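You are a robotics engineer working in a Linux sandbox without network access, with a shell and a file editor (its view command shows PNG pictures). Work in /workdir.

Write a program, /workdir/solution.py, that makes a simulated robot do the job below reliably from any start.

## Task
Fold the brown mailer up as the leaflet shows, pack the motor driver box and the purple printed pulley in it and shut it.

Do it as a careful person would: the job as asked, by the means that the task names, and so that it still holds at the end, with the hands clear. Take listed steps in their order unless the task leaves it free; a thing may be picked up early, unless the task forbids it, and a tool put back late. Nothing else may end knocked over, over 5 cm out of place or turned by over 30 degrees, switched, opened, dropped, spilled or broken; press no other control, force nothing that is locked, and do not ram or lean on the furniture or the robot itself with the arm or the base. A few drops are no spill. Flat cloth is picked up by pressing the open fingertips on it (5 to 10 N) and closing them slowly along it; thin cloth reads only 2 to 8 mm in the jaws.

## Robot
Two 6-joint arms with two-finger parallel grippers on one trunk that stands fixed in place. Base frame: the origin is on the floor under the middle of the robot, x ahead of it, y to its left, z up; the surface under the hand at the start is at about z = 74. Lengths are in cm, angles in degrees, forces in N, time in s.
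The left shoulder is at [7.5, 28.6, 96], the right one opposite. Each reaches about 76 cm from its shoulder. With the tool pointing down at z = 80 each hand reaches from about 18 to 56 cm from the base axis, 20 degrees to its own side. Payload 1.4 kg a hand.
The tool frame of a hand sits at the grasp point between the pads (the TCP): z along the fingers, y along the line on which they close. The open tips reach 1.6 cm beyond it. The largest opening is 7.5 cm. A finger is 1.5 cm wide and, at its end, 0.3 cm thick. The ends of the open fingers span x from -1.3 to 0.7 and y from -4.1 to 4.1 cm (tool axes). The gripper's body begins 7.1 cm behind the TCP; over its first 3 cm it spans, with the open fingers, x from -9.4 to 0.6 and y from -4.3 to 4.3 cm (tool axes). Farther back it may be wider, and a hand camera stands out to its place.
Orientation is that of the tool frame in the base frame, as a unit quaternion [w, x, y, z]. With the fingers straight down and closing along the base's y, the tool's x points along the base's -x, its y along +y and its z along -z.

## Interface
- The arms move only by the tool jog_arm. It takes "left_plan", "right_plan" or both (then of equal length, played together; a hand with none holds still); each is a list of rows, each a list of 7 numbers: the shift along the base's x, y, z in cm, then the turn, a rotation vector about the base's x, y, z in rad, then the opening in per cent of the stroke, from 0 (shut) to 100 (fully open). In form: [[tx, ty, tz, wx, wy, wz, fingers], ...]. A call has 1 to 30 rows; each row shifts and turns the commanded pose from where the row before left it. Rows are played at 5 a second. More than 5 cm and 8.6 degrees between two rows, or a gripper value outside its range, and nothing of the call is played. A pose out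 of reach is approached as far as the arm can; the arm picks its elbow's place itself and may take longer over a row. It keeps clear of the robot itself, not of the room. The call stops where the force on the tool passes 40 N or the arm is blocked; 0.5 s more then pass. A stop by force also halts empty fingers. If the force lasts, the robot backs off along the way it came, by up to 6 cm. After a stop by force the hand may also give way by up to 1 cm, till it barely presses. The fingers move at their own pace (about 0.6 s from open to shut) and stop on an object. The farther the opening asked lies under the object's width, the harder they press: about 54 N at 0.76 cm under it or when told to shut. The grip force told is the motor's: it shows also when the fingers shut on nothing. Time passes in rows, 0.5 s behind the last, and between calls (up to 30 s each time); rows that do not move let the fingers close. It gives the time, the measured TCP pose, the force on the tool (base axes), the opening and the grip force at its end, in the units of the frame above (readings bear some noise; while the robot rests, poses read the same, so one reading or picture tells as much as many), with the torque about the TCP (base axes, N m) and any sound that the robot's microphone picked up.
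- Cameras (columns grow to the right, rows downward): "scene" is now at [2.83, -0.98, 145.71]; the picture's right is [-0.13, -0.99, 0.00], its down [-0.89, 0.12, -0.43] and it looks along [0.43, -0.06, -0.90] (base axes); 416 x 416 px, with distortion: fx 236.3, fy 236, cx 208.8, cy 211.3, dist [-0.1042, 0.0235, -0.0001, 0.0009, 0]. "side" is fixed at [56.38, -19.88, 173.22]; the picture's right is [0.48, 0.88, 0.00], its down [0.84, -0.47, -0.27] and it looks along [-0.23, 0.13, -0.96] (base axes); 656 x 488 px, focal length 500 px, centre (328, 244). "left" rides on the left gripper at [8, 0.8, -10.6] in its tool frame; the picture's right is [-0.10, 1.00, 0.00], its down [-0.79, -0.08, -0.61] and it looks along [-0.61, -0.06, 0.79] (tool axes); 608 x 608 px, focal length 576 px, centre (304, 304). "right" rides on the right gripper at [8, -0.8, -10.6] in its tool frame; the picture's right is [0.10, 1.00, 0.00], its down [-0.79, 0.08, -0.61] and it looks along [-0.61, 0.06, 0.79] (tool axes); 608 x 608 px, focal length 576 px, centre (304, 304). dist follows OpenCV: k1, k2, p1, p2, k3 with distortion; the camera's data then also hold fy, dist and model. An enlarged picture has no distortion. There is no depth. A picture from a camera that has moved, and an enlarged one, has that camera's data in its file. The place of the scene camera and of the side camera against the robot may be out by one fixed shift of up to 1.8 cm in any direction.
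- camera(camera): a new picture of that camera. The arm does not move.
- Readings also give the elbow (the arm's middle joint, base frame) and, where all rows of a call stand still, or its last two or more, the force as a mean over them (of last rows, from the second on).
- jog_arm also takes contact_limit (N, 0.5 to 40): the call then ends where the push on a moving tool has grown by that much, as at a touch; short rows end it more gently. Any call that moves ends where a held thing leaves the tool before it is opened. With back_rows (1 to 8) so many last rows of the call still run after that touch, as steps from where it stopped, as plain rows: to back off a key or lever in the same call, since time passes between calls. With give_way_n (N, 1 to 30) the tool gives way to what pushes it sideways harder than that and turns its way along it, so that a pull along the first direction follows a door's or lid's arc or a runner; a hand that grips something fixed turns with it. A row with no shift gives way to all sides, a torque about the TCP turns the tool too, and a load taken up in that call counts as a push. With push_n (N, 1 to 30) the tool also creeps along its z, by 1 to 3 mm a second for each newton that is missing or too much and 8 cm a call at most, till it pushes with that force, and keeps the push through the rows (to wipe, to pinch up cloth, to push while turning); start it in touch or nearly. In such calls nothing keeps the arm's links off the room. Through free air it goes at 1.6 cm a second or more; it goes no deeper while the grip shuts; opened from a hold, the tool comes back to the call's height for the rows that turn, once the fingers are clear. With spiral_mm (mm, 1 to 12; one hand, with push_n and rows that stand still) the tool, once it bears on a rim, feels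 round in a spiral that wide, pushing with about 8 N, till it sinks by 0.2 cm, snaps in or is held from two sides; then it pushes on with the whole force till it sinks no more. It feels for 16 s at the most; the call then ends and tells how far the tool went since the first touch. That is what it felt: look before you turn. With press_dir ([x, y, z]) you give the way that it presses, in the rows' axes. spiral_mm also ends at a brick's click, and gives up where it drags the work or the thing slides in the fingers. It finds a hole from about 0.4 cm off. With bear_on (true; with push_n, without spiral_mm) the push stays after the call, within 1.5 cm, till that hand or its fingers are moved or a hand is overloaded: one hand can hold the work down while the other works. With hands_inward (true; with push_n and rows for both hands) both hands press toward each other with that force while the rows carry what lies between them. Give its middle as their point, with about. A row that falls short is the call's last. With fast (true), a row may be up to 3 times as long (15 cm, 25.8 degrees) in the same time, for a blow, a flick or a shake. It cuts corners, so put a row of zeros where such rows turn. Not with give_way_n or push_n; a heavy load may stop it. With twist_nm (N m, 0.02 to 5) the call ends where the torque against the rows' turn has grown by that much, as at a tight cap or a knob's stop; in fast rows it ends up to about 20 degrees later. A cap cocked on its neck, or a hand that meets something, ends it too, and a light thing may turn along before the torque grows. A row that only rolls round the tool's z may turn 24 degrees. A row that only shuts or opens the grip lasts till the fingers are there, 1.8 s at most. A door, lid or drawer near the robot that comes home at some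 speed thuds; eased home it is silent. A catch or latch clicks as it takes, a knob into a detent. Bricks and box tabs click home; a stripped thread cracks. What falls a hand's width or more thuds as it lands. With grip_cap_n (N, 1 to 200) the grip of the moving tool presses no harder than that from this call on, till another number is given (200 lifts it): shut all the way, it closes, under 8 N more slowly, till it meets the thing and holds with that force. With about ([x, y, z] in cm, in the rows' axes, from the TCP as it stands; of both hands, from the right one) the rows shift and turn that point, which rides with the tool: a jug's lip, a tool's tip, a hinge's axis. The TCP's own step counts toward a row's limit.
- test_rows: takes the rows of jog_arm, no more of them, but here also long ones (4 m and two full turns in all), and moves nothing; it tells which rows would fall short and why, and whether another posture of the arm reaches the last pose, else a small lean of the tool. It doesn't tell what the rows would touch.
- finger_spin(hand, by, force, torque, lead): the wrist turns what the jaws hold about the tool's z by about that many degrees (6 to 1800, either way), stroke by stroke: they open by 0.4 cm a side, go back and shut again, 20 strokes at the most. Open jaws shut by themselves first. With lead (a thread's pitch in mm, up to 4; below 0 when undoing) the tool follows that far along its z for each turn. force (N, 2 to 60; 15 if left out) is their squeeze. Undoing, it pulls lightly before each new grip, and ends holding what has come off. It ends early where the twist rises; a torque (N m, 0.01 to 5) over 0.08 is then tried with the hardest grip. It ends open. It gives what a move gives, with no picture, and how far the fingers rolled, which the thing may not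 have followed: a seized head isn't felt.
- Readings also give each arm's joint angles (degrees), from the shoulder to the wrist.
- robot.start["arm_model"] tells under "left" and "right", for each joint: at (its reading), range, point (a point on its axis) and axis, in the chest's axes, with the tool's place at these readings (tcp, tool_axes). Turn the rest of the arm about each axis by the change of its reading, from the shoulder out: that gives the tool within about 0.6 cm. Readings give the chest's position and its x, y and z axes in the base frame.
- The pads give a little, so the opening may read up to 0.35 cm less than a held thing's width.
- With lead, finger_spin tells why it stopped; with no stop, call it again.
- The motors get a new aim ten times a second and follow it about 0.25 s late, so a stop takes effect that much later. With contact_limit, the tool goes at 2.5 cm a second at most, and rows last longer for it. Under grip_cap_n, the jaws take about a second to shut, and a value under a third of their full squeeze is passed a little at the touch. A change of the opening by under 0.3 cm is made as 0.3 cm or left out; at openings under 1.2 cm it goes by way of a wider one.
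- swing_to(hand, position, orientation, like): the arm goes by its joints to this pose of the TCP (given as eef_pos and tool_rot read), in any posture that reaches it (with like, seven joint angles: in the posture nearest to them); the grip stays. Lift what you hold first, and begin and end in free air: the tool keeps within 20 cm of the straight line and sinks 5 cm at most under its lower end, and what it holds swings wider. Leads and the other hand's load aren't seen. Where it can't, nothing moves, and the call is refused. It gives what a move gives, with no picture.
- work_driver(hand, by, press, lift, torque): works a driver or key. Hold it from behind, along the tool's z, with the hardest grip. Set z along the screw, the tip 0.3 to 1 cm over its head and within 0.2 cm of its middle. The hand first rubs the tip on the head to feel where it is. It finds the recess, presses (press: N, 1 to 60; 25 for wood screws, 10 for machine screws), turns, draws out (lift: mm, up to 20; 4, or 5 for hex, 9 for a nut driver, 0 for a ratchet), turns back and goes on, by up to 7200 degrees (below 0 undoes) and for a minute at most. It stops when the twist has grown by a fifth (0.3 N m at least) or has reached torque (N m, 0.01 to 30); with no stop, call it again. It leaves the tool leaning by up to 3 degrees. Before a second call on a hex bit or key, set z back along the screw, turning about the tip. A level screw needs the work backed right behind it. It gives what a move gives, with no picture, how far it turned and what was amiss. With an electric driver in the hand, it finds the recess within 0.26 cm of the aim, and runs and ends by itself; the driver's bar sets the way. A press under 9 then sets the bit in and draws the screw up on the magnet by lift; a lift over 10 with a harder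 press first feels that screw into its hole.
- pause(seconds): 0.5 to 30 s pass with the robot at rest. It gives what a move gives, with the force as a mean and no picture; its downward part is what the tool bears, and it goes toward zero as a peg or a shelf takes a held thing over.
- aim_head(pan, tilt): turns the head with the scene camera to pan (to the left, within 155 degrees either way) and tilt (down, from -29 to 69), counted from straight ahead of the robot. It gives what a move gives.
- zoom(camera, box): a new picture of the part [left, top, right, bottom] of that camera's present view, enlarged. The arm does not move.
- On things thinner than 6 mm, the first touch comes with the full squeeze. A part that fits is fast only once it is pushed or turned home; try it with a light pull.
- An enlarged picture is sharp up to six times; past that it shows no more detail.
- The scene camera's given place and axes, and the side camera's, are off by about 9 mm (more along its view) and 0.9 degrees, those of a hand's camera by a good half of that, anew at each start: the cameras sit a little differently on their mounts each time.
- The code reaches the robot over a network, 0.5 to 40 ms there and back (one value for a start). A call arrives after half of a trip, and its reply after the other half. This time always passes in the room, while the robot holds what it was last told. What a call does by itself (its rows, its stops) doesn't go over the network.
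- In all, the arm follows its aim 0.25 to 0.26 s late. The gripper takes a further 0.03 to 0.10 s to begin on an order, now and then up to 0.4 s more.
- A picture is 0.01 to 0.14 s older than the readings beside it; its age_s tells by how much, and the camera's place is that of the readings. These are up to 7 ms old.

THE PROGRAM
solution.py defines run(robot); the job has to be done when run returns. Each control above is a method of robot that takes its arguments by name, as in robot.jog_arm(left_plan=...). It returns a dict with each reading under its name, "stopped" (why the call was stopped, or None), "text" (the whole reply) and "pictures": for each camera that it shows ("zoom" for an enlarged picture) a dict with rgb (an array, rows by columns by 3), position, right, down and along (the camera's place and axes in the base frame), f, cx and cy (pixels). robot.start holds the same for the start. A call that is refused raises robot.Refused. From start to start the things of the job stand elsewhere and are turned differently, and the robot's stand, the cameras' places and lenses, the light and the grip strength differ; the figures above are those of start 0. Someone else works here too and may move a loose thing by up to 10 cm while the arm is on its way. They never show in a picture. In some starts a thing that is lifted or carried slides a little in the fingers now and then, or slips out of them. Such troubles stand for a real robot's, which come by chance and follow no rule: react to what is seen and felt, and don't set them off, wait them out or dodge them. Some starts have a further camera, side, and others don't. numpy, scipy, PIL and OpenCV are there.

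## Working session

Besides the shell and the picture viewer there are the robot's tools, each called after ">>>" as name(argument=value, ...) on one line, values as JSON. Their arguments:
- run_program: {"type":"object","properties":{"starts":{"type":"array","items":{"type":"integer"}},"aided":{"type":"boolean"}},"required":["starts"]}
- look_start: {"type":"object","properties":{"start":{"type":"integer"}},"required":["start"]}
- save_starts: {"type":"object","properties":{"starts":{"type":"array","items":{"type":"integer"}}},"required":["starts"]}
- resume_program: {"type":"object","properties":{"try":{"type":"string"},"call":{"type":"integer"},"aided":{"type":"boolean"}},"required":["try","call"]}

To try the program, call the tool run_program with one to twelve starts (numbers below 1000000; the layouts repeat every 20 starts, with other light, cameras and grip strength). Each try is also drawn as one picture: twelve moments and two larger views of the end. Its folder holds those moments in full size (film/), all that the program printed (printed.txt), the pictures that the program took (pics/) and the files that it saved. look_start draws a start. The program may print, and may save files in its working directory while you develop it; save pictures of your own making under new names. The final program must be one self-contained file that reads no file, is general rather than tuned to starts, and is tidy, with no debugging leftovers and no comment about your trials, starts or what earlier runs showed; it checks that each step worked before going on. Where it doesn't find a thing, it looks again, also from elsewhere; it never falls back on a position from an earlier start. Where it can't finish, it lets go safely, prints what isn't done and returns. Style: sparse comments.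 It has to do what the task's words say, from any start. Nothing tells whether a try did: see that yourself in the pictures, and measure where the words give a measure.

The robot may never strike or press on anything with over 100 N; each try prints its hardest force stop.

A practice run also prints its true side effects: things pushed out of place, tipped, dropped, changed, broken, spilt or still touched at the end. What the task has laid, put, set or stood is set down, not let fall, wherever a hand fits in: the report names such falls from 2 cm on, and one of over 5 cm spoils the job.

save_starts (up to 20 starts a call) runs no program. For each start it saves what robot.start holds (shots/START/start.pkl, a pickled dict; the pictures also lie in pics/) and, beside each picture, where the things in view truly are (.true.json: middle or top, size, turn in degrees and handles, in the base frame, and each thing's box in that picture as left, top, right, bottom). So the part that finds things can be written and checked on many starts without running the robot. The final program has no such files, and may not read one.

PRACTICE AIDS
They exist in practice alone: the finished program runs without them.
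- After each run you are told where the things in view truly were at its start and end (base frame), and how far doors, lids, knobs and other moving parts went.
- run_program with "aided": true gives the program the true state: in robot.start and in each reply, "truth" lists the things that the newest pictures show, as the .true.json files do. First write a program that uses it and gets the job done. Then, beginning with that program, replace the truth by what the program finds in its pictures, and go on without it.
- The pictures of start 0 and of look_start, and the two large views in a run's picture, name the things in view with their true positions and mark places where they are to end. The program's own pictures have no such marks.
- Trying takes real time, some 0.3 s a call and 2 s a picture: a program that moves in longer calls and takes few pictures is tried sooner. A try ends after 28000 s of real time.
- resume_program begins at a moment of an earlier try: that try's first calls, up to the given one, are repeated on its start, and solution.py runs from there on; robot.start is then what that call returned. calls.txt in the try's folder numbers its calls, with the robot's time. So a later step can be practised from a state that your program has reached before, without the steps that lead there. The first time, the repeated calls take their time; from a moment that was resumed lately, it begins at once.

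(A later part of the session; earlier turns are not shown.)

```bash
cd /workdir && wc -l src/*.py dev/*.py && cat src/core.py
```

```text
   115 src/card.py
   235 src/core.py
   131 src/eyes.py
   156 src/fold.py
    95 src/job.py
    81 src/sides.py
   112 src/view.py
   141 dev/base.py
    22 dev/bench.py
    25 dev/cal1.py
    32 dev/cal2.py
    41 dev/cal3.py
    13 dev/draw.py
    40 dev/dry.py
    10 dev/exp.py
    56 dev/exp_a.py
    46 dev/exp_b.py
   151 dev/exp_c.py
    23 dev/exp_cal.py
    98 dev/exp_old.py
    30 dev/fric.py
    79 dev/geo.py
    18 dev/guard_exp.py
    21 dev/guardfit.py
    29 dev/guardfit2.py
    95 dev/harness.py
    42 dev/ortho.py
    13 dev/sheet.py
    12 dev/show.py
    27 dev/tips.py
    40 dev/tools.py
  2029 total
import copy
from collections import namedtuple

import cv2
import numpy as np
from scipy.optimize import least_squares
from scipy.spatial.transform import Rotation

LEFT, RIGHT = 1, -1
NAME = {LEFT: "left", RIGHT: "right"}
X, Y, Z = np.eye(3)
MIRROR = np.diag([1.0, -1.0, 1.0])
OPEN = 7.5
TABLE = 74.0
STIFFNESS = np.array([80.0, 75, 80, 15, 11, 11])

Pose = namedtuple("Pose", "p R gap")


class Failed(Exception):
    pass


def vec(*a):
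    return np.array(a, float)


def rot(axis, degrees):
    return cv2.Rodrigues(axis * np.radians(degrees))[0]


def turn_between(a, b):
    return Rotation.from_matrix(b @ a.T).as_rotvec()


def cos(degrees):
    return np.cos(np.radians(degrees))


def sin(degrees):
    return np.sin(np.radians(degrees))


def tool(heading=0, tilt=0, pitch=0):
    """Fingers down, their slanted side toward `heading`; the wrist leans to the +y finger (tilt) and to the camera (pitch)."""
    return rot(Z, heading) @ rot(X, -tilt) @ rot(Y, -pitch) @ np.diag([-1.0, 1.0, -1.0])


def blend(a, b, t):
    R = Rotation.from_rotvec(turn_between(a.R, b.R) * t).as_matrix() @ a.R
    return Pose(a.p + (b.p - a.p) * t, R, a.gap + (b.gap - a.gap) * t)


def shifted(pose, by):
    return pose._replace(p=pose.p + by)


def carried(pose, frame):
    return Pose(frame.p + frame.R @ pose.p, frame.R @ pose.R, pose.gap)


def relative(pose, frame):
    return Pose(frame.R.T @ (pose.p - frame.p), frame.R.T @ pose.R, pose.gap)


def mirrored(pose):
    return Pose(MIRROR @ pose.p, MIRROR @ pose.R @ MIRROR, pose.gap)


def joints(side, pose):
    """The joint angles that reach a pose (as the right arm's), and how far it lies beyond the arm's length."""
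    p, R, _ = mirrored(pose) if side == LEFT else pose
    w = p - R @ vec(4.42, 0, 16.63) - vec(6, -30, 96)
    q1 = np.degrees(np.arctan2(w[1], w[0]))
    R1 = rot(Z, q1)
    z = R1.T @ R[:, 2]
    b = np.degrees(np.arctan2(z[0], z[2])) % 360
    q5 = 90 - np.degrees(np.arcsin(z[1]))
    w = R1.T @ w - vec(2 + 7.4 * sin(b), 0, 7.4 * cos(b))
    upper, fore = 26.4, np.hypot(24.5, 6)
    c = (w @ w - upper ** 2 - fore ** 2) / (2 * upper * fore)
    e = np.arccos(np.clip(c, -1, 1))
    q2 = np.degrees(np.arctan2(w[0], w[2]) - np.arctan2(fore * np.sin(e), upper + fore * np.cos(e)))
    q3 = np.degrees(e + np.arctan2(6, 24.5))
    M = (R1 @ rot(Y, b) @ rot(X, q5 - 90)).T @ R
    return vec(q1, q2, q3, b - q2 - q3, q5, np.degrees(np.arctan2(M[1, 0], M[0, 0]))), max(abs(c) - 1, 0)


def joint_room(side, pose):
    """Degrees left to the nearest joint limit at this pose; negative where it is out of reach."""
    q, beyond = joints(side, pose)
    return min((q - vec(-148, -88, 14, -88, 2, -118)).min(), (vec(173, 118, 175, 88, 178, 118) - q).min()) - 100 * beyond


def stand_room(side, pose):
    """Centimetres left between the hand and the robot's stand."""
    balls = np.array([(9, 0.8 * side, -11.4, 3.2), (0, pose.gap / 2, 1.6, 2.5), (0, -pose.gap / 2, 1.6, 2.5), (-4.4, 0, -16.6, 4)]
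                     + [(x, y, z, 5.7) for x in (-6.5, -2.1) for y in (-2.8, 2.8) for z in (-7.1, -10)])
    off = (balls[:, :3] @ pose.R.T + pose.p)[:, ::2] - (14.9, 84.8)
    return (np.linalg.norm(np.maximum(off, 0), axis=1) + np.minimum(off.max(1), 0) - balls[:, 3]).min()


def chain(q):
    """The right arm at these angles: the tool's pose, and each joint's place and axis."""
    R, p, places, axes = np.eye(3), vec(6, -30, 96), [], []
    for angle, axis, link in zip(q - vec(0, 0, 0, 0, 90, 0), (Z, Y, Y, Y, X, Z),
                                 ((2, 0, 0), (0, 0, 26.4), (-6, 0, 24.5), (0, 0, 7.4), (0, 0, 0), (4.42, 0, 16.63))):
        places.append(p)
        axes.append(R @ axis)
        R = R @ rot(axis, angle)
        p = p + R @ vec(*link)
    return Pose(p, R, 0.0), np.array(places), np.array(axes)


def weight_torques(q):
    hand, at, axes = chain(q)
    masses = vec(0, 1.3, 1.0, 0.45, 0.4, 0.7)
    centres = np.array([at[0], *(at[1:4] + at[2:5]) / 2, at[4] + hand.R @ vec(0, 0, 4), at[4] + hand.R @ vec(3, 0, 9)])
    return vec(*(np.cross(centres[j:] - at[j], -0.0981 * masses[j:, None] * Z).sum(0) @ axes[j] for j in range(6)))


def pushing(side, pose, force):
    """The aim at which the soft joints make the fingertips, standing at `pose`, push with this force."""
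    hand, at, axes = chain(q := joints(side, pose)[0])
    force = MIRROR @ force if side == LEFT else force
    torques = np.einsum("ij,ij->i", np.cross(hand.p + 1.6 * hand.R[:, 2] - at, force), axes) / 100
    bent = chain(q + np.degrees(torques / STIFFNESS))[0]
    if side == LEFT:
        hand, bent = mirrored(hand), mirrored(bent)
    return Pose(pose.p + bent.p - hand.p, bent.R @ hand.R.T @ pose.R, pose.gap)


class ArmError:
    """How a hand's true pose differs from its reading: the joints' offsets, their sag, and the world frame's own error."""

    def __init__(self, side, offsets=np.zeros(6), sag=np.zeros(6), frame=np.zeros(4)):
        self.side, self.offsets, self.sag, self.frame = side, offsets, sag, frame

    def true(self, reading, q=None, torques=None):
        q = joints(self.side, reading)[0] if q is None else q
        torques = weight_torques(q) if torques is None else torques
        plain, bent = chain(q)[0], chain(q + self.offsets + self.sag * torques)[0]
        if self.side == LEFT:
            plain, bent = mirrored(plain), mirrored(bent)
        G = rot(Z, self.frame[3])
        p = G @ (reading.p + bent.p - plain.p - 35 * X) + 35 * X + self.frame[:3]
        return Pose(p, G @ bent.R @ plain.R.T @ reading.R, reading.gap)

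    def reading(self, pose):
        guess = pose
        for _ in range(3):
            got = self.true(guess)
            guess = Pose(guess.p + pose.p - got.p, pose.R @ got.R.T @ guess.R, pose.gap)
        return guess


class Place:
    """A frame on the table: u ahead, v to the left. Poses are written for the left hand and mirrored for the right."""

    def __init__(self, x, y, yaw):
        self.origin, self.yaw, self.R = vec(x, y, TABLE), yaw, rot(Z, yaw)

    def point(self, u, v, z=0.0):
        return self.origin + self.R @ vec(u, v, z)

    def local(self, p):
        return self.R.T @ (p - self.origin)

    def pose(self, side, at, R, gap=0.0, ref=(0, 0, 1.6), force=None):
        """The pose that puts the tool's point `ref` at `at`, pushing with `force`."""
        pose = Pose(vec(*at) - R @ vec(*ref), R, gap)
        p, R, _ = mirrored(pose) if side == RIGHT else pose
        pose = Pose(self.origin + self.R @ p, self.R @ R, gap)
        return pose if force is None else pushing(side, pose, self.R @ (vec(*force) * vec(1, side, 1)))


class Arms:
    """Moves the hands in true poses; `sent` is the same aim as the motors count it."""

    def __init__(self, robot):
        self.robot, self.now = robot, robot.start
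        self.sent = {side: self.reading(side) for side in NAME}
        self.set_errors({side: ArmError(side) for side in NAME})

    def set_errors(self, errors):
        self.error = errors
        self.aim = {side: errors[side].true(self.sent[side]) for side in NAME}

    def reading(self, side):
        w, x, y, z = self.now[NAME[side] + "_tool_rot"]
        R = Rotation.from_quat([x, y, z, w]).as_matrix()
        return Pose(vec(*self.now[NAME[side] + "_eef_pos"]), R, self.now[NAME[side] + "_width"])

    def read(self, side):
        return self.error[side].true(self.reading(side))

    def lag(self, side):
        return self.read(side).p - self.aim[side].p

    def move(self, goals, step=4.0, turn=7.5, rest=0, **options):
        """Takes each hand through its poses; False if the arm stopped or fell short."""
        goals = {side: [g] if isinstance(g, Pose) else list(g) for side, g in goals.items()}
        paths = {side: [self.aim[side]] for side in goals}
        for k in range(max(map(len, goals.values()))):
            legs = {side: (paths[side][-1], g[min(k, len(g) - 1)]) for side, g in goals.items()}
            need = max(max(np.linalg.norm(b.p - a.p) / step, np.degrees(np.linalg.norm(turn_between(a.R, b.R))) / turn)
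                       for a, b in legs.values())
            n = max(1, int(np.ceil(need - 1e-6)))
            for side, (a, b) in legs.items():
                paths[side] += [blend(a, b, i / n) for i in range(1, n + 1)]
        paths = {side: path[1:] + [path[-1]] * rest for side, path in paths.items()}
        return all(self.play({side: path[i:i + 30] for side, path in paths.items()}, options)
                   for i in range(0, len(next(iter(paths.values()))), 30))

    def play(self, paths, options):
        sent = {side: [self.sent[side]] + [self.error[side].reading(p) for p in path] for side, path in paths.items()}
        plans = {NAME[side] + "_plan": [[*map(float, b.p - a.p), *map(float, turn_between(a.R, b.R)),
                                         float(np.clip(100 * b.gap / OPEN, 0, 100))] for a, b in zip(path, path[1:])]
                 for side, path in sent.items()}
        self.now = self.robot.jog_arm(**plans, **options)
        done = not self.now["stopped"] and "out of reach" not in self.now["text"]
        for side, path in paths.items():
            self.aim[side], self.sent[side] = path[-1], sent[side][-1]
            if not done:
                self.sent[side] = self.reading(side)._replace(gap=path[-1].gap)
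                self.aim[side] = self.error[side].true(self.sent[side])
        return done

    def travel(self, goals, height=12.0):
        """Up, across and down to each pose."""
        paths = {}
        for side, goal in goals.items():
            z, here = max(TABLE + height, goal.p[2]), self.aim[side]
            paths[side] = [here._replace(p=vec(*here.p[:2], max(here.p[2], z))), goal._replace(p=vec(*goal.p[:2], z)), goal]
        return self.move(paths, step=4.4)
```

```bash
cd /workdir && cat src/card.py src/job.py
```

```text
from core import *

THICK = 0.28
WALL_U, SIDE_V, EAR_V, WING_V = 5.39, 9.33, 9.0, 8.2
HEIGHT, LID_U, TUCK_U, TOP_V, INNER_V, EDGE_V = 5.88, 11.28, 21.73, 15.21, 15.87, 21.38


def blank_panels():
    """name: (parent, a point of its crease, the way it extends from there, outline), all in the flat blank."""
    def both(half):
        return half + [(u, -v) for u, v in half[::-1]]

    def across(half):
        return half + [(-u, v) for u, v in half[::-1]]

    notch = [(-11.23 + 1.12 * cos(a), 1.12 * sin(a)) for a in (15, 45, 70, 90)]
    corner = [(24.9 + 2.2 * sin(a), 5.5 + 2.2 * cos(a)) for a in (0, 30, 60, 90)]
    ear = [(5.71, 9.0), (5.71, 13.4), (6.1, 13.82), (9.47, 13.82), (10.87, 11.38), (11.05, 9.0)]
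    wing = [(11.58, 8.2), (11.72, 8.97), (12.05, 9.7), (12.68, 10.62), (13.6, 11.5), (16.0, 13.1), (19.35, 13.1), (21.1, 8.2)]
    panels = {"base": (None, (WALL_U, 0), (-1, 0), both([(-WALL_U, SIDE_V), (WALL_U, SIDE_V)])),
              "front": ("base", (-WALL_U, 0), (-1, 0), both(notch + [(-11.23, EAR_V), (-WALL_U, EAR_V)])),
              "back": ("base", (WALL_U, 0), (1, 0), both([(WALL_U, EAR_V), (LID_U, EAR_V)])),
              "lid": ("back", (LID_U, 0), (1, 0), both([(LID_U, WING_V), (TUCK_U, WING_V)])),
              "tuck": ("lid", (TUCK_U, 0), (1, 0), both([(TUCK_U, 7.7)] + corner))}
    for s in NAME:
        for name, parent, v, outline in (
                ("front ear", "front", EAR_V, [(-u, v) for u, v in ear]), ("back ear", "back", EAR_V, ear),
                ("wing", "lid", WING_V, wing),
                ("outer", "base", SIDE_V, across([(WALL_U, SIDE_V), (5.53, 9.83), (5.53, TOP_V)])),
                ("top", ("outer", s), TOP_V, across([(5.09, TOP_V), (5.07, INNER_V)])),
                ("inner", ("top", s), INNER_V, across([(5.07, INNER_V), (4.76, EDGE_V), (3.95, EDGE_V), (3.7, 21.62),
                                                       (1.95, 21.62), (1.7, EDGE_V)]))):
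            panels[name, s] = (parent, (0, s * v), (0, s), [(u, s * v) for u, v in outline])
    return panels


PANELS = blank_panels()
SLOTS = [[(a * u, s * v) for u, v in ((1.67, 8.34), (3.97, 8.34), (3.97, 8.85), (1.67, 8.85))] for a in (1, -1) for s in NAME]


def inside(outline, uv):
    a = np.array(outline)
    b = np.roll(a, -1, 0)
    u, v = uv[:, :1], uv[:, 1:2]
    crossing = a[:, 0] + (v - a[:, 1]) * (b[:, 0] - a[:, 0]) / (b[:, 1] - a[:, 1] + 1e-12)
    return (((a[:, 1] > v) != (b[:, 1] > v)) & (u < crossing)).sum(1) % 2 == 1


def rim_points():
    """Points along the panels' rims: panel, place, outward normal, and the panel beyond (-1 at a cut edge)."""
    rows = []
    loops = [(i, p[3]) for i, p in enumerate(PANELS.values())] + [(0, slot) for slot in SLOTS]
    for k, (i, loop) in enumerate(loops):
        for a, b in zip(np.array(loop), np.roll(loop, -1, 0)):
            length = np.linalg.norm(b - a)
            normal = vec(b[1] - a[1], a[0] - b[0]) / length
            if inside(loop, ((a + b) / 2 + 0.02 * normal)[None])[0] != (k >= len(PANELS)):
                normal = -normal
            n = int(np.ceil(length / 0.6))
            rows += [[i, *(a + (b - a) * (j + 0.5) / n), *normal] for j in range(n)]
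    rows = np.array(rows)
    beyond = np.full(len(rows), -1)
    probe = rows[:, 1:3] + 0.03 * rows[:, 3:5]
    for i, panel in enumerate(PANELS.values()):
        beyond[inside(panel[3], probe) & (rows[:, 0] != i)] = i
    return rows[:, 0].astype(int), rows[:, 1:3], rows[:, 3:5], beyond


RIM_PANEL, RIM_AT, RIM_OUT, RIM_BEYOND = rim_points()


class Card:
    """The mailer as it stands: its place on the table and the angle of each crease."""

    def __init__(self, x, y, yaw, angles=None):
        self.place, self.angles = Place(x, y, yaw), {name: (angles or {}).get(name, 0.0) for name in PANELS}
        raised = THICK / 2 + 2 * WALL_U * max(0, -sin(self.angles["base"]))
        frames = {None: (self.place.R, self.place.origin + raised * Z)}
        for name, (parent, at, out, _) in PANELS.items():
            R, t = frames[parent]
            turn = rot(vec(out[1], -out[0], 0), self.angles[name])
            frames[name] = (R @ turn, t + R @ (vec(*at, 0) - turn @ vec(*at, 0)))
        self.R, self.t = (np.array([frames[name][k] for name in PANELS]) for k in (0, 1))

    def changed(self, by=(0, 0, 0), angles=None):
        x, y = self.place.origin[:2]
        return Card(x + by[0], y + by[1], self.place.yaw + by[2], {**self.angles, **(angles or {})})

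    def bent(self, *pairs):
        return self.changed(angles=dict(pairs))

    def frame(self, panel):
        i = list(PANELS).index(panel)
        return Pose(self.t[i], self.R[i], 0.0)

    def pose(self, panel, side, at, R, gap=0.0, ref=(0, 0, 1.6)):
        """A hand's pose on a panel, written as for the left hand on the flat blank."""
        pose = Pose(vec(*at) - R @ vec(*ref), R, gap)
        return carried(mirrored(pose) if side == RIGHT else pose, self.frame(panel))

    def points(self, panel, uvz):
        return np.einsum("nij,nj->ni", self.R[panel], uvz) + self.t[panel]

    def outlines(self):
        return [np.array(panel[3]) @ R[:, :2].T + t for panel, R, t in zip(PANELS.values(), self.R, self.t)]

    def hits(self, eye, points):
        """For each ray from the eye through a point, and each panel: how far along the ray it is met (inf if not)."""
        out = np.full((len(points), len(PANELS)), np.inf)
        for i, panel in enumerate(PANELS.values()):
            o, d = (eye - self.t[i]) @ self.R[i], (points - eye) @ self.R[i]
            along = -o[2] / (d[:, 2] + 1e-12)
            met = inside(panel[3], o[:2] + d[:, :2] * along[:, None]) & (along > 0)
            out[met, i] = along[met]
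        return out
from eyes import *

FLOOR = Place(0, 0, 0)
TIP = (0, 0, 1.6)
SURVEY = [((-2, 14, 16), (0, 0, -15)), ((-2, 14, 8), (0, 15, -10)), ((-2, 16, 5), (0, 45, 0)), ((0, 12, 12), (-45, 0, 0)),
          ((0, 8, 10), (-90, 0, 10)), ((0, 8, 6), (-90, 0, 30)), ((-5, 4, 8), (-90, -20, 0)), ((0, 0, 14), (-120, 0, -10)),
          ((0, -4, 12), (-90, 0, 10)), ((6, 10, 12), (-30, 20, 10)), ((10, 10, 6), (0, 20, 20)), ((3, 16, 11), (-50, 30, -5))]


class Job:
    def __init__(self, robot):
        self.robot = robot
        self.arms = Arms(robot)
        self.eyes = Eyes(robot, self.arms)
        self.card = None

    def at(self, side, at, angles, gap=0.0, ref=TIP, force=None):
        return self.card.place.pose(side, at, tool(*angles), gap, ref, force)

    def tip(self, side, ref=TIP):
        """Where a point of the hand is, in the mailer's frame and as for the left hand."""
        pose, mirror = self.arms.read(side), vec(1, side, 1)
        return self.card.place.local(pose.p + pose.R @ (vec(*ref) * mirror)) * mirror

    def both(self, goals, step=1.5, turn=6.0, **options):
        if not self.arms.move(goals, step, turn, **options):
            raise Failed("an arm was stopped: " + (self.arms.now["stopped"] or "out of reach"))

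    def go(self, side, *poses, **options):
        self.both({side: poses}, **options)

    def travel(self, side, pose, height=12.0):
        if not self.arms.travel({side: pose}, height):
            raise Failed("an arm was stopped on its way")

    def park(self, *sides):
        self.arms.travel({side: FLOOR.pose(side, (27, 40, 18), tool(), OPEN) for side in sides or NAME}, 18)

    def find_blank(self):
        for pan, tilt in ((0, 62), (20, 55), (-20, 55)):
            self.eyes.turn_head(pan, tilt)
            card, match = locate(self.eyes.scene(vec(42, pan / 2, TABLE), 48), Card(38, 0, 0), 35, range(-180, 180, 3))
            view = self.eyes.scene(card.place.point(7, 0), 27)
            x, _ = fit(lambda x: [(view, card.changed(x))], np.zeros(3), (1, 1, 3), (2.0, 1.2, 0.8))
            card = card.changed(x)
            views = [self.eyes.scene(card.place.point(*uv), 15) for uv in ((0, 11), (0, -11), (16, 0))]
            error, quality = fit(lambda x: [(v.moved(x[:3], x[3:]), card) for v in views], np.zeros(6),
                                 [1.5] * 3 + [0.02] * 3, (1.0, 0.6, 0.4, 0.25, 0.2))
            note("blank", card.place.origin, card.place.yaw, match, quality, error[:3], np.degrees(error[3:]))
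            if match > 0.5 and quality > 0.6:
                self.eyes.head_error, self.card = error, card
                return
        raise Failed("the flat mailer was not found")

    def sight_hand(self, side):
        """Looks at the blank with one hand's camera from many postures."""
        shots = []
        self.eyes.mounts.pop(side, None)
        for at, angles in SURVEY:
            pose = self.card.place.pose(side, at, tool(*angles), OPEN)
            if joint_room(side, pose) > 3:
                (self.arms.move if shots else self.arms.travel)({side: pose})
                shots.append((self.arms.reading(side), self.eyes.hand(side)))
        self.park(side)
        reading, view = shots[0]
        mount = self.eyes.mounts[side] = camera_mount(side, view, reading, np.max([v.light for _, v in shots], 0))
        fitted = [(reading, *aligned(view, self.card)) for reading, view in shots]
        note("mount", mount[0], vec(*[q for *_, q in fitted]))
        return [Sighting(side, reading, view, self.card, mount) for reading, view, quality in fitted if quality > 0.5]

    def calibrate(self):
        self.park()
        for _ in range(3):
            self.find_blank()
            sightings = self.sight_hand(LEFT) + self.sight_hand(RIGHT)
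            arms, misses = fit_arms(sightings)
            note("misses", misses, arms[LEFT][0].frame, "sag", arms[LEFT][0].sag, arms[RIGHT][0].sag)
            if all(sum(s.side == side and miss < 0.5 for s, miss in zip(sightings, misses)) >= 5 for side in NAME):
                return self.adopt(arms)
        raise Failed("the hands' cameras don't agree with the arms")

    def adopt(self, arms):
        """Takes over the arms' errors, and moves the head's picture of the world onto the arms' frame."""
        frame, eyes = arms[LEFT][0].frame, self.eyes
        back, head = rot(Z, -frame[3]), vec(*eyes.head["position"])

        def moved(p):
            return back @ (p - 35 * X - vec(*frame[:2], 0)) + 35 * X

        self.card = Card(*moved(self.card.place.origin)[:2], self.card.place.yaw - frame[3])
        eyes.head_error = np.r_[moved(head + eyes.head_error[:3]) - head,
                                turn_between(np.eye(3), back @ cv2.Rodrigues(eyes.head_error[3:])[0])]
        self.arms.set_errors({side: ArmError(side, e.offsets, e.sag, frame * vec(0, 0, 1, 0)) for side, (e, _) in arms.items()})
        for side, (_, turn) in arms.items():
            eyes.mounts[side] = (eyes.mounts[side][0], eyes.mounts[side][1] @ cv2.Rodrigues(turn)[0].T)
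```

```bash
cd /workdir && cat src/fold.py src/sides.py
```

```text
from job import *

WORK_X = 33.5


class Folding(Job):
    def pressing(self, side, u, v, z=0.0, force=(0, 0, 0), gap=OPEN, place=None):
        return (place or self.card.place).pose(side, (u, v, THICK + z), tool(-90, 0, 35), gap, (0.6, 0, 1.6), force)

    def hold(self, side, u, v, force=16, gap=OPEN):
        """Presses the blank on the table with the open fingertips."""
        self.travel(side, self.pressing(side, u, v, 2, gap=gap), 8)
        self.go(side, self.pressing(side, u, v, gap=gap), self.pressing(side, u, v, 0, (0, 0, -force), gap), step=1.0)

    def release(self, *sides):
        here = {side: self.arms.read(side)._replace(gap=self.arms.aim[side].gap) for side in sides}
        self.both({side: [pose, shifted(pose, 4 * Z)] for side, pose in here.items()})

    def square_up(self):
        """Drags the blank under both hands till it lies straight and within reach."""
        for _ in range(4):
            self.look()
            place = self.card.place
            goal = Place(np.clip(place.origin[0], 23.5, WORK_X), self.lane, 0)
            way = goal.origin - place.origin
            if abs(place.yaw) < 7 and abs(way[0]) < 1.5 and abs(way[1]) < 4:
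                return
            for side in NAME:
                self.hold(side, 6, 11, 10, 3.5)
            paths = {side: [] for side in NAME}
            for side in NAME:
                pull = goal.point(6, 11 * side) - place.point(6, 11 * side)
                pull = 4 * pull / max(np.linalg.norm(pull), 2) * vec(1, side, 1)
                for k in (0.33, 0.67, 1):
                    on_way = Place(*(place.origin + k * way)[:2], (1 - k) * place.yaw)
                    paths[side].append(self.pressing(side, 6, 11, 0, pull - 10 * Z, 3.5, on_way))
            self.both(paths, step=1.2, turn=3)
            self.card = self.card.changed((*way[:2], -place.yaw))
            self.release(*NAME)
            self.park()
        raise Failed("the blank could not be laid straight")

    def pry_wing(self, push=13):
        """Lifts the wing's edge off the table by the friction of one fingertip."""
        ref = (0, 3, 1.6)

        def pose(out, z, push=0, down=0):
            return self.at(self.lead, (17.7, 13.1 + out, z), (0, 15, 0), 6, ref, (0, -push, -down))

        self.travel(self.lead, pose(1.5, 2), 8)
        self.go(self.lead, pose(1.3, 0, 0, 3), pose(0, 0, push, 3), step=0.6)
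        floor, z = self.tip(self.lead, ref)[2], 1.4
        for _ in range(6):
            self.go(self.lead, pose(0, z, push), step=0.4)
            height = self.tip(self.lead, ref)[2] - floor
            if height > 2.6:
                break
            z += np.clip(0.6 * (2.8 - height), 0.3, 0.8)
        self.go(self.lead, pose(1.3, height), step=0.8)

    def on_wing(self, back, lid, base=0.0, wing=38.0, gap=0.0, steep=0.0, out=0.0, card=None):
        """The grip on the right wing when the base, the back wall and the lid slope so against the table."""
        card = (card or self.card).bent(("base", base), ("back", back + base), ("lid", lid - back), (("wing", self.lead), wing))
        return card.pose(("wing", self.lead), self.lead, (17.8, 10.8, 0), tool(0, 90, -steep), gap, (0, 0, out))

    def pinch_wing(self):
        def pose(v, z, gap, force=None):
            return self.at(self.lead, (17.8, v, z), (0, 42, 0), gap, (0, gap / 2 + 0.3, 1.6), force)

        self.travel(self.lead, pose(14.7, 2, 5), 4)
        self.go(self.lead, pose(14.4, 0.1, 5, (0, 0, -2)), pose(11.5, 0.1, 5, (0, -1, -1)), pose(9.6, 0.3, 4), step=0.8)
        self.go(self.lead, pose(9.4, 0.5, 2), pose(9.2, 0.6, 1), step=1.0, rest=2)
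        self.go(self.lead, self.on_wing(0, 0, wing=48), rest=4)

    def take_wing(self):
        self.lead = LEFT if self.lane > 0 else RIGHT
        self.hold(-self.lead, 16.5, 5, 24)
        self.look()
        self.pry_wing()
        self.release(-self.lead)
        self.hold(-self.lead, 2.8, 2, gap=2.5)
        self.look()
        self.pinch_wing()

    def slide_to_work(self):
        side = self.lead
        self.go(side, *(self.on_wing(t, t, wing=e) for t, e in ((15, 45), (30, 42), (48, 40))), self.on_wing(78, 78, steep=22))
        self.go(side, self.on_wing(45, 45, steep=10), step=2.5)
        self.release(-side)
        self.go(-side, self.pressing(-side, 3, 20, 8), step=4)
        start, goal = self.card, Card(WORK_X, self.lane, 0)
        way = np.r_[(goal.place.origin - start.place.origin)[:2], -start.place.yaw]
        self.go(side, *(self.on_wing(45, 45, steep=10, card=start.changed(way * k)) for k in (0.5, 1)), turn=4)
        self.card = goal
        self.go(side, self.on_wing(33, 33, wing=28, steep=10))
        self.go(side, self.on_wing(33, 33, wing=28, steep=10, gap=4), rest=2)
        self.go(side, self.on_wing(33, 33, wing=28, steep=10, gap=4, out=6), step=2.5)
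        self.look()

    def crease_back(self):
        side = self.lead

        def pose(angle, radius, v, behind, angles, force=0.0):
            at = (WALL_U + radius * cos(angle) + behind * sin(angle), v, THICK / 2 + radius * sin(angle) - behind * cos(angle))
            return self.at(side, at, angles, force=(0, 0, -force))

        self.hold(-side, 0, 19)
        self.look()
        rest = self.card.angles["back"]
        self.go(side, pose(rest, 18, 17, 3.5, (0, 50, 20)), step=4)
        self.go(side, pose(rest, 18, 5.2, 3.5, (0, 50, 20)), pose(50, 18.3, 5.2, 2.5, (0, 50, 15)), pose(70, 18.5, 5.2, 1.5, (0, 48, 10)),
                pose(90, 18, 5.2, 0.7, (0, 45, 0)), step=2.5)
        self.go(side, pose(105, 16, 5, 0.5, (0, 40, 0)), pose(122, 13, 5, 0.3, (0, 38, 0)), step=2)
        self.go(side, pose(130, 11, 5, 0.2, (-45, 20, 15)), pose(134, 8, 4, 0.2, (-90, 0, 20)), pose(137, 5.4, 3, 0.2, (-90, 0, 20)), turn=7.5)
        for angle, force in ((145, 8), (151, 13), (155, 16), (157, 19), (158, 22), (159, 26), (160, 30)):
            self.go(side, pose(angle, 5.4, 3, 0.14, (-90, 0, 20), force), step=1.0, rest=1)
            u, _, z = self.tip(side)
            note("   est", np.degrees(np.arctan2(z - 0.2, u - WALL_U)))
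            if np.degrees(np.arctan2(z - 0.2, u - WALL_U)) > 159:
                break
        self.go(side, pose(150, 5.4, 3, 0.14, (-90, 0, 20)), pose(135, 7, 4, 0.5, (-90, 0, 20)), pose(128, 11, 5, 0.5, (-45, 20, 15)),
                pose(115, 15, 5, 1, (0, 40, 0)), pose(95, 17, 5, 2, (0, 42, 0)), pose(80, 18, 5, 3, (0, 45, 0)), pose(80, 18, 17, 3, (0, 45, 0)),
                step=2.5, turn=7.5)
        self.release(-side)
        self.park(-side)
        self.look()

    def on_front(self, side, front, base=0.0, gap=0.0, out=0.0, aside=0.0, force=0.0):
        card = self.card.bent(("base", base), ("front", front))
        return pushing(side, card.pose("front", side, (-6.7, 5.6, -aside), rot(Y, -90) @ tool(-90, 0, 28), gap, (0, 0, 1.6 + out)), -force * Z)

    def raise_front(self):
        side, other, angles = self.lead, -self.lead, self.card.angles
        back, lid, wing = angles["back"], angles["back"] + angles["lid"], angles["wing", side]

        def grip(back, base=0.0, wing=30.0, **options):
            return self.on_wing(back, back - 3, base, wing, steep=45, **options)

        self.go(side, self.on_wing(back, lid, 0, wing, 6, 45, 7), step=4)
        self.go(side, self.on_wing(back, lid, 0, wing, 6, 45), step=2)
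        self.go(side, self.on_wing(back, lid, 0, wing, 0, 45), rest=4)
        self.go(side, grip(66, 15, 35), grip(50, 32, 40), step=2)
        self.look()
        self.travel(other, self.on_front(other, 33, 32, OPEN, 7, 1.2), 18)
        self.go(other, self.on_front(other, 33, 32, OPEN, 0, 1.2), step=2)
        self.go(other, self.on_front(other, 33, 32, 3, 0, 0.5), self.on_front(other, 33, 32), rest=4)
        steps = ((18, 60, 66), (0, 92, 87))
        self.both({other: [self.on_front(other, front, base) for base, front, _ in steps],
                   side: [grip(back, base) for base, _, back in steps]}, turn=5)
        self.go(other, self.on_front(other, 89, force=6))
        self.look()
        self.go(side, grip(89, wing=0), grip(92, wing=-20))
        self.go(side, grip(87, wing=0))
        self.go(side, grip(87, wing=0, gap=4), rest=2)
        self.go(side, grip(87, wing=0, gap=4, out=7), step=3)
        self.look()
from fold import *

BOX_X = 36.5
FRONT_EAR_WAY = [(e, (-90, 0, 35)) for e in (-25, 10, 45, 80, 110, 135)]
BACK_EAR_WAY = [(-55, (-20, 56, 0)), (0, (-22, 56, 5)), (40, (-22, 54, 15)), (80, (-15, 48, 30)), (100, (-50, 0, 46)),
                (115, (-88, -28, 35)), (135, (-90, -28, 31))]


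class Sides(Folding):
    def steady(self, place=None, front=89, roll=0.0, force=6):
        """Sets the box and its front wall with the hand that pinches that wall."""
        side, place = self.holder, place or self.card.place
        wall = Card(*place.origin[:2], place.yaw, {"front": front})
        pose = wall.pose("front", side, (-6.7, self.grip_v, 0), rot(Y, -90) @ tool(-90, 0, 28))
        pivot, turn = place.point(0, side * SIDE_V), rot(place.R[:, 0], -side * roll)
        self.go(side, pushing(side, Pose(pivot + turn @ (pose.p - pivot), turn @ pose.R, 0.0), -force * Z), turn=4)

    def set_box(self):
        self.holder = -self.lead
        self.grip_v = self.tip(self.holder)[1]
        goal = Place(BOX_X, self.lane, 0)
        self.steady(goal, force=1)
        self.steady(goal)
        self.card = Card(BOX_X, self.lane, 0, self.card.angles)
        self.look()

    def fold_ear(self, side, wall, most=160):
        ear, u = (wall + " ear", side), WALL_U + 2.0
        way = FRONT_EAR_WAY if wall == "front" else BACK_EAR_WAY

        def pose(angle, angles, shift=(0, 0, 0)):
            frame = self.card.bent((ear, angle)).frame(ear)
            at = self.card.place.local(frame.p + frame.R @ vec(-u if wall == "front" else u, side * (EAR_V + 3.8), -0.5))
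            return self.at(side, at * vec(1, side, 1) + shift, angles)

        last = way[-1][1]
        self.travel(side, pose(*way[0], (0, 6, 3)), 9)
        self.go(side, pose(*way[0]), step=2.5)
        self.go(side, *(pose(*point) for point in way[1:]), turn=7.5)
        self.go(side, pose(most, last), step=1.0, rest=1)
        self.go(side, pose(120, last), pose(85, last, (0, 0, 1)), pose(70, last, (0, 3, 6)), step=2.5)

    def ears(self, side):
        self.fold_ear(side, "back")
        self.fold_ear(side, "front")
        self.go(side, self.at(side, (-1, 24, 9), (0, 45, 15)), step=4, turn=7.5)
        self.look()

    def beside(self, side, v, z, tilt, pitch, gap=0.0, force=None):
        """Across a side wall; v and z place the inner finger's tip."""
        return self.at(side, (-0.5, v, z), (0, tilt, pitch), gap, (0, -gap / 2, 1.6), force)

    def raise_side(self, side):
        def behind(angle, tilt, pitch):
            return self.beside(side, SIDE_V + 9.8 * cos(angle) + 0.5 * sin(angle), 0.14 + 9.8 * sin(angle) - 0.5 * cos(angle), tilt, pitch)

        self.go(side, self.beside(side, 23.5, 2.5, 52, 5), step=3)
        self.steady(roll=12, force=0)
        self.go(side, self.beside(side, 23, 0.5, 52, 5), self.beside(side, 19, 0.5, 52, 5))
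        self.steady()
        self.go(side, behind(20, 55, 5), behind(40, 50, 10))
        self.go(side, behind(52, 45, 16), behind(65, 38, 22))
        self.go(side, behind(78, 30, 26), behind(90, 20, 26), step=1.2)
        self.look()

    def roll_side(self, side):
        def pose(v, z, tilt, gap, force=None):
            return self.beside(side, v, z, tilt, 26, gap, force)

        self.go(side, pose(8.6, 10, 20, 1), pose(6.8, 9.8, 20, 5.2), step=0.8)
        self.go(side, pose(5.2, 8.5, 20, 5.2), step=0.8)
        self.go(side, pose(4.7, 6.6, 20, 5.3), pose(4.9, 5.6, 20, 5.1), step=0.8)
        self.go(side, pose(5.4, 4.0, 15, 4.4), step=0.8, rest=1)
        self.go(side, pose(6.6, 2.5, 8, 3.1), step=0.8, rest=1)
        self.go(side, pose(7.9, 1.7, 0, 1.9), step=0.8, rest=1)
        self.go(side, pose(9, 1.5, 0, 0), rest=5)
        self.go(side, pose(9, 1.5, 0, 0, (0, 0, -20)), rest=3)
        self.go(side, pose(9, 1.5, 0, 0), rest=1)
        self.go(side, pose(7, 1.5, 0, 4), rest=3)
        self.go(side, pose(7, 9, 0, 4), step=3)
        self.look()
```

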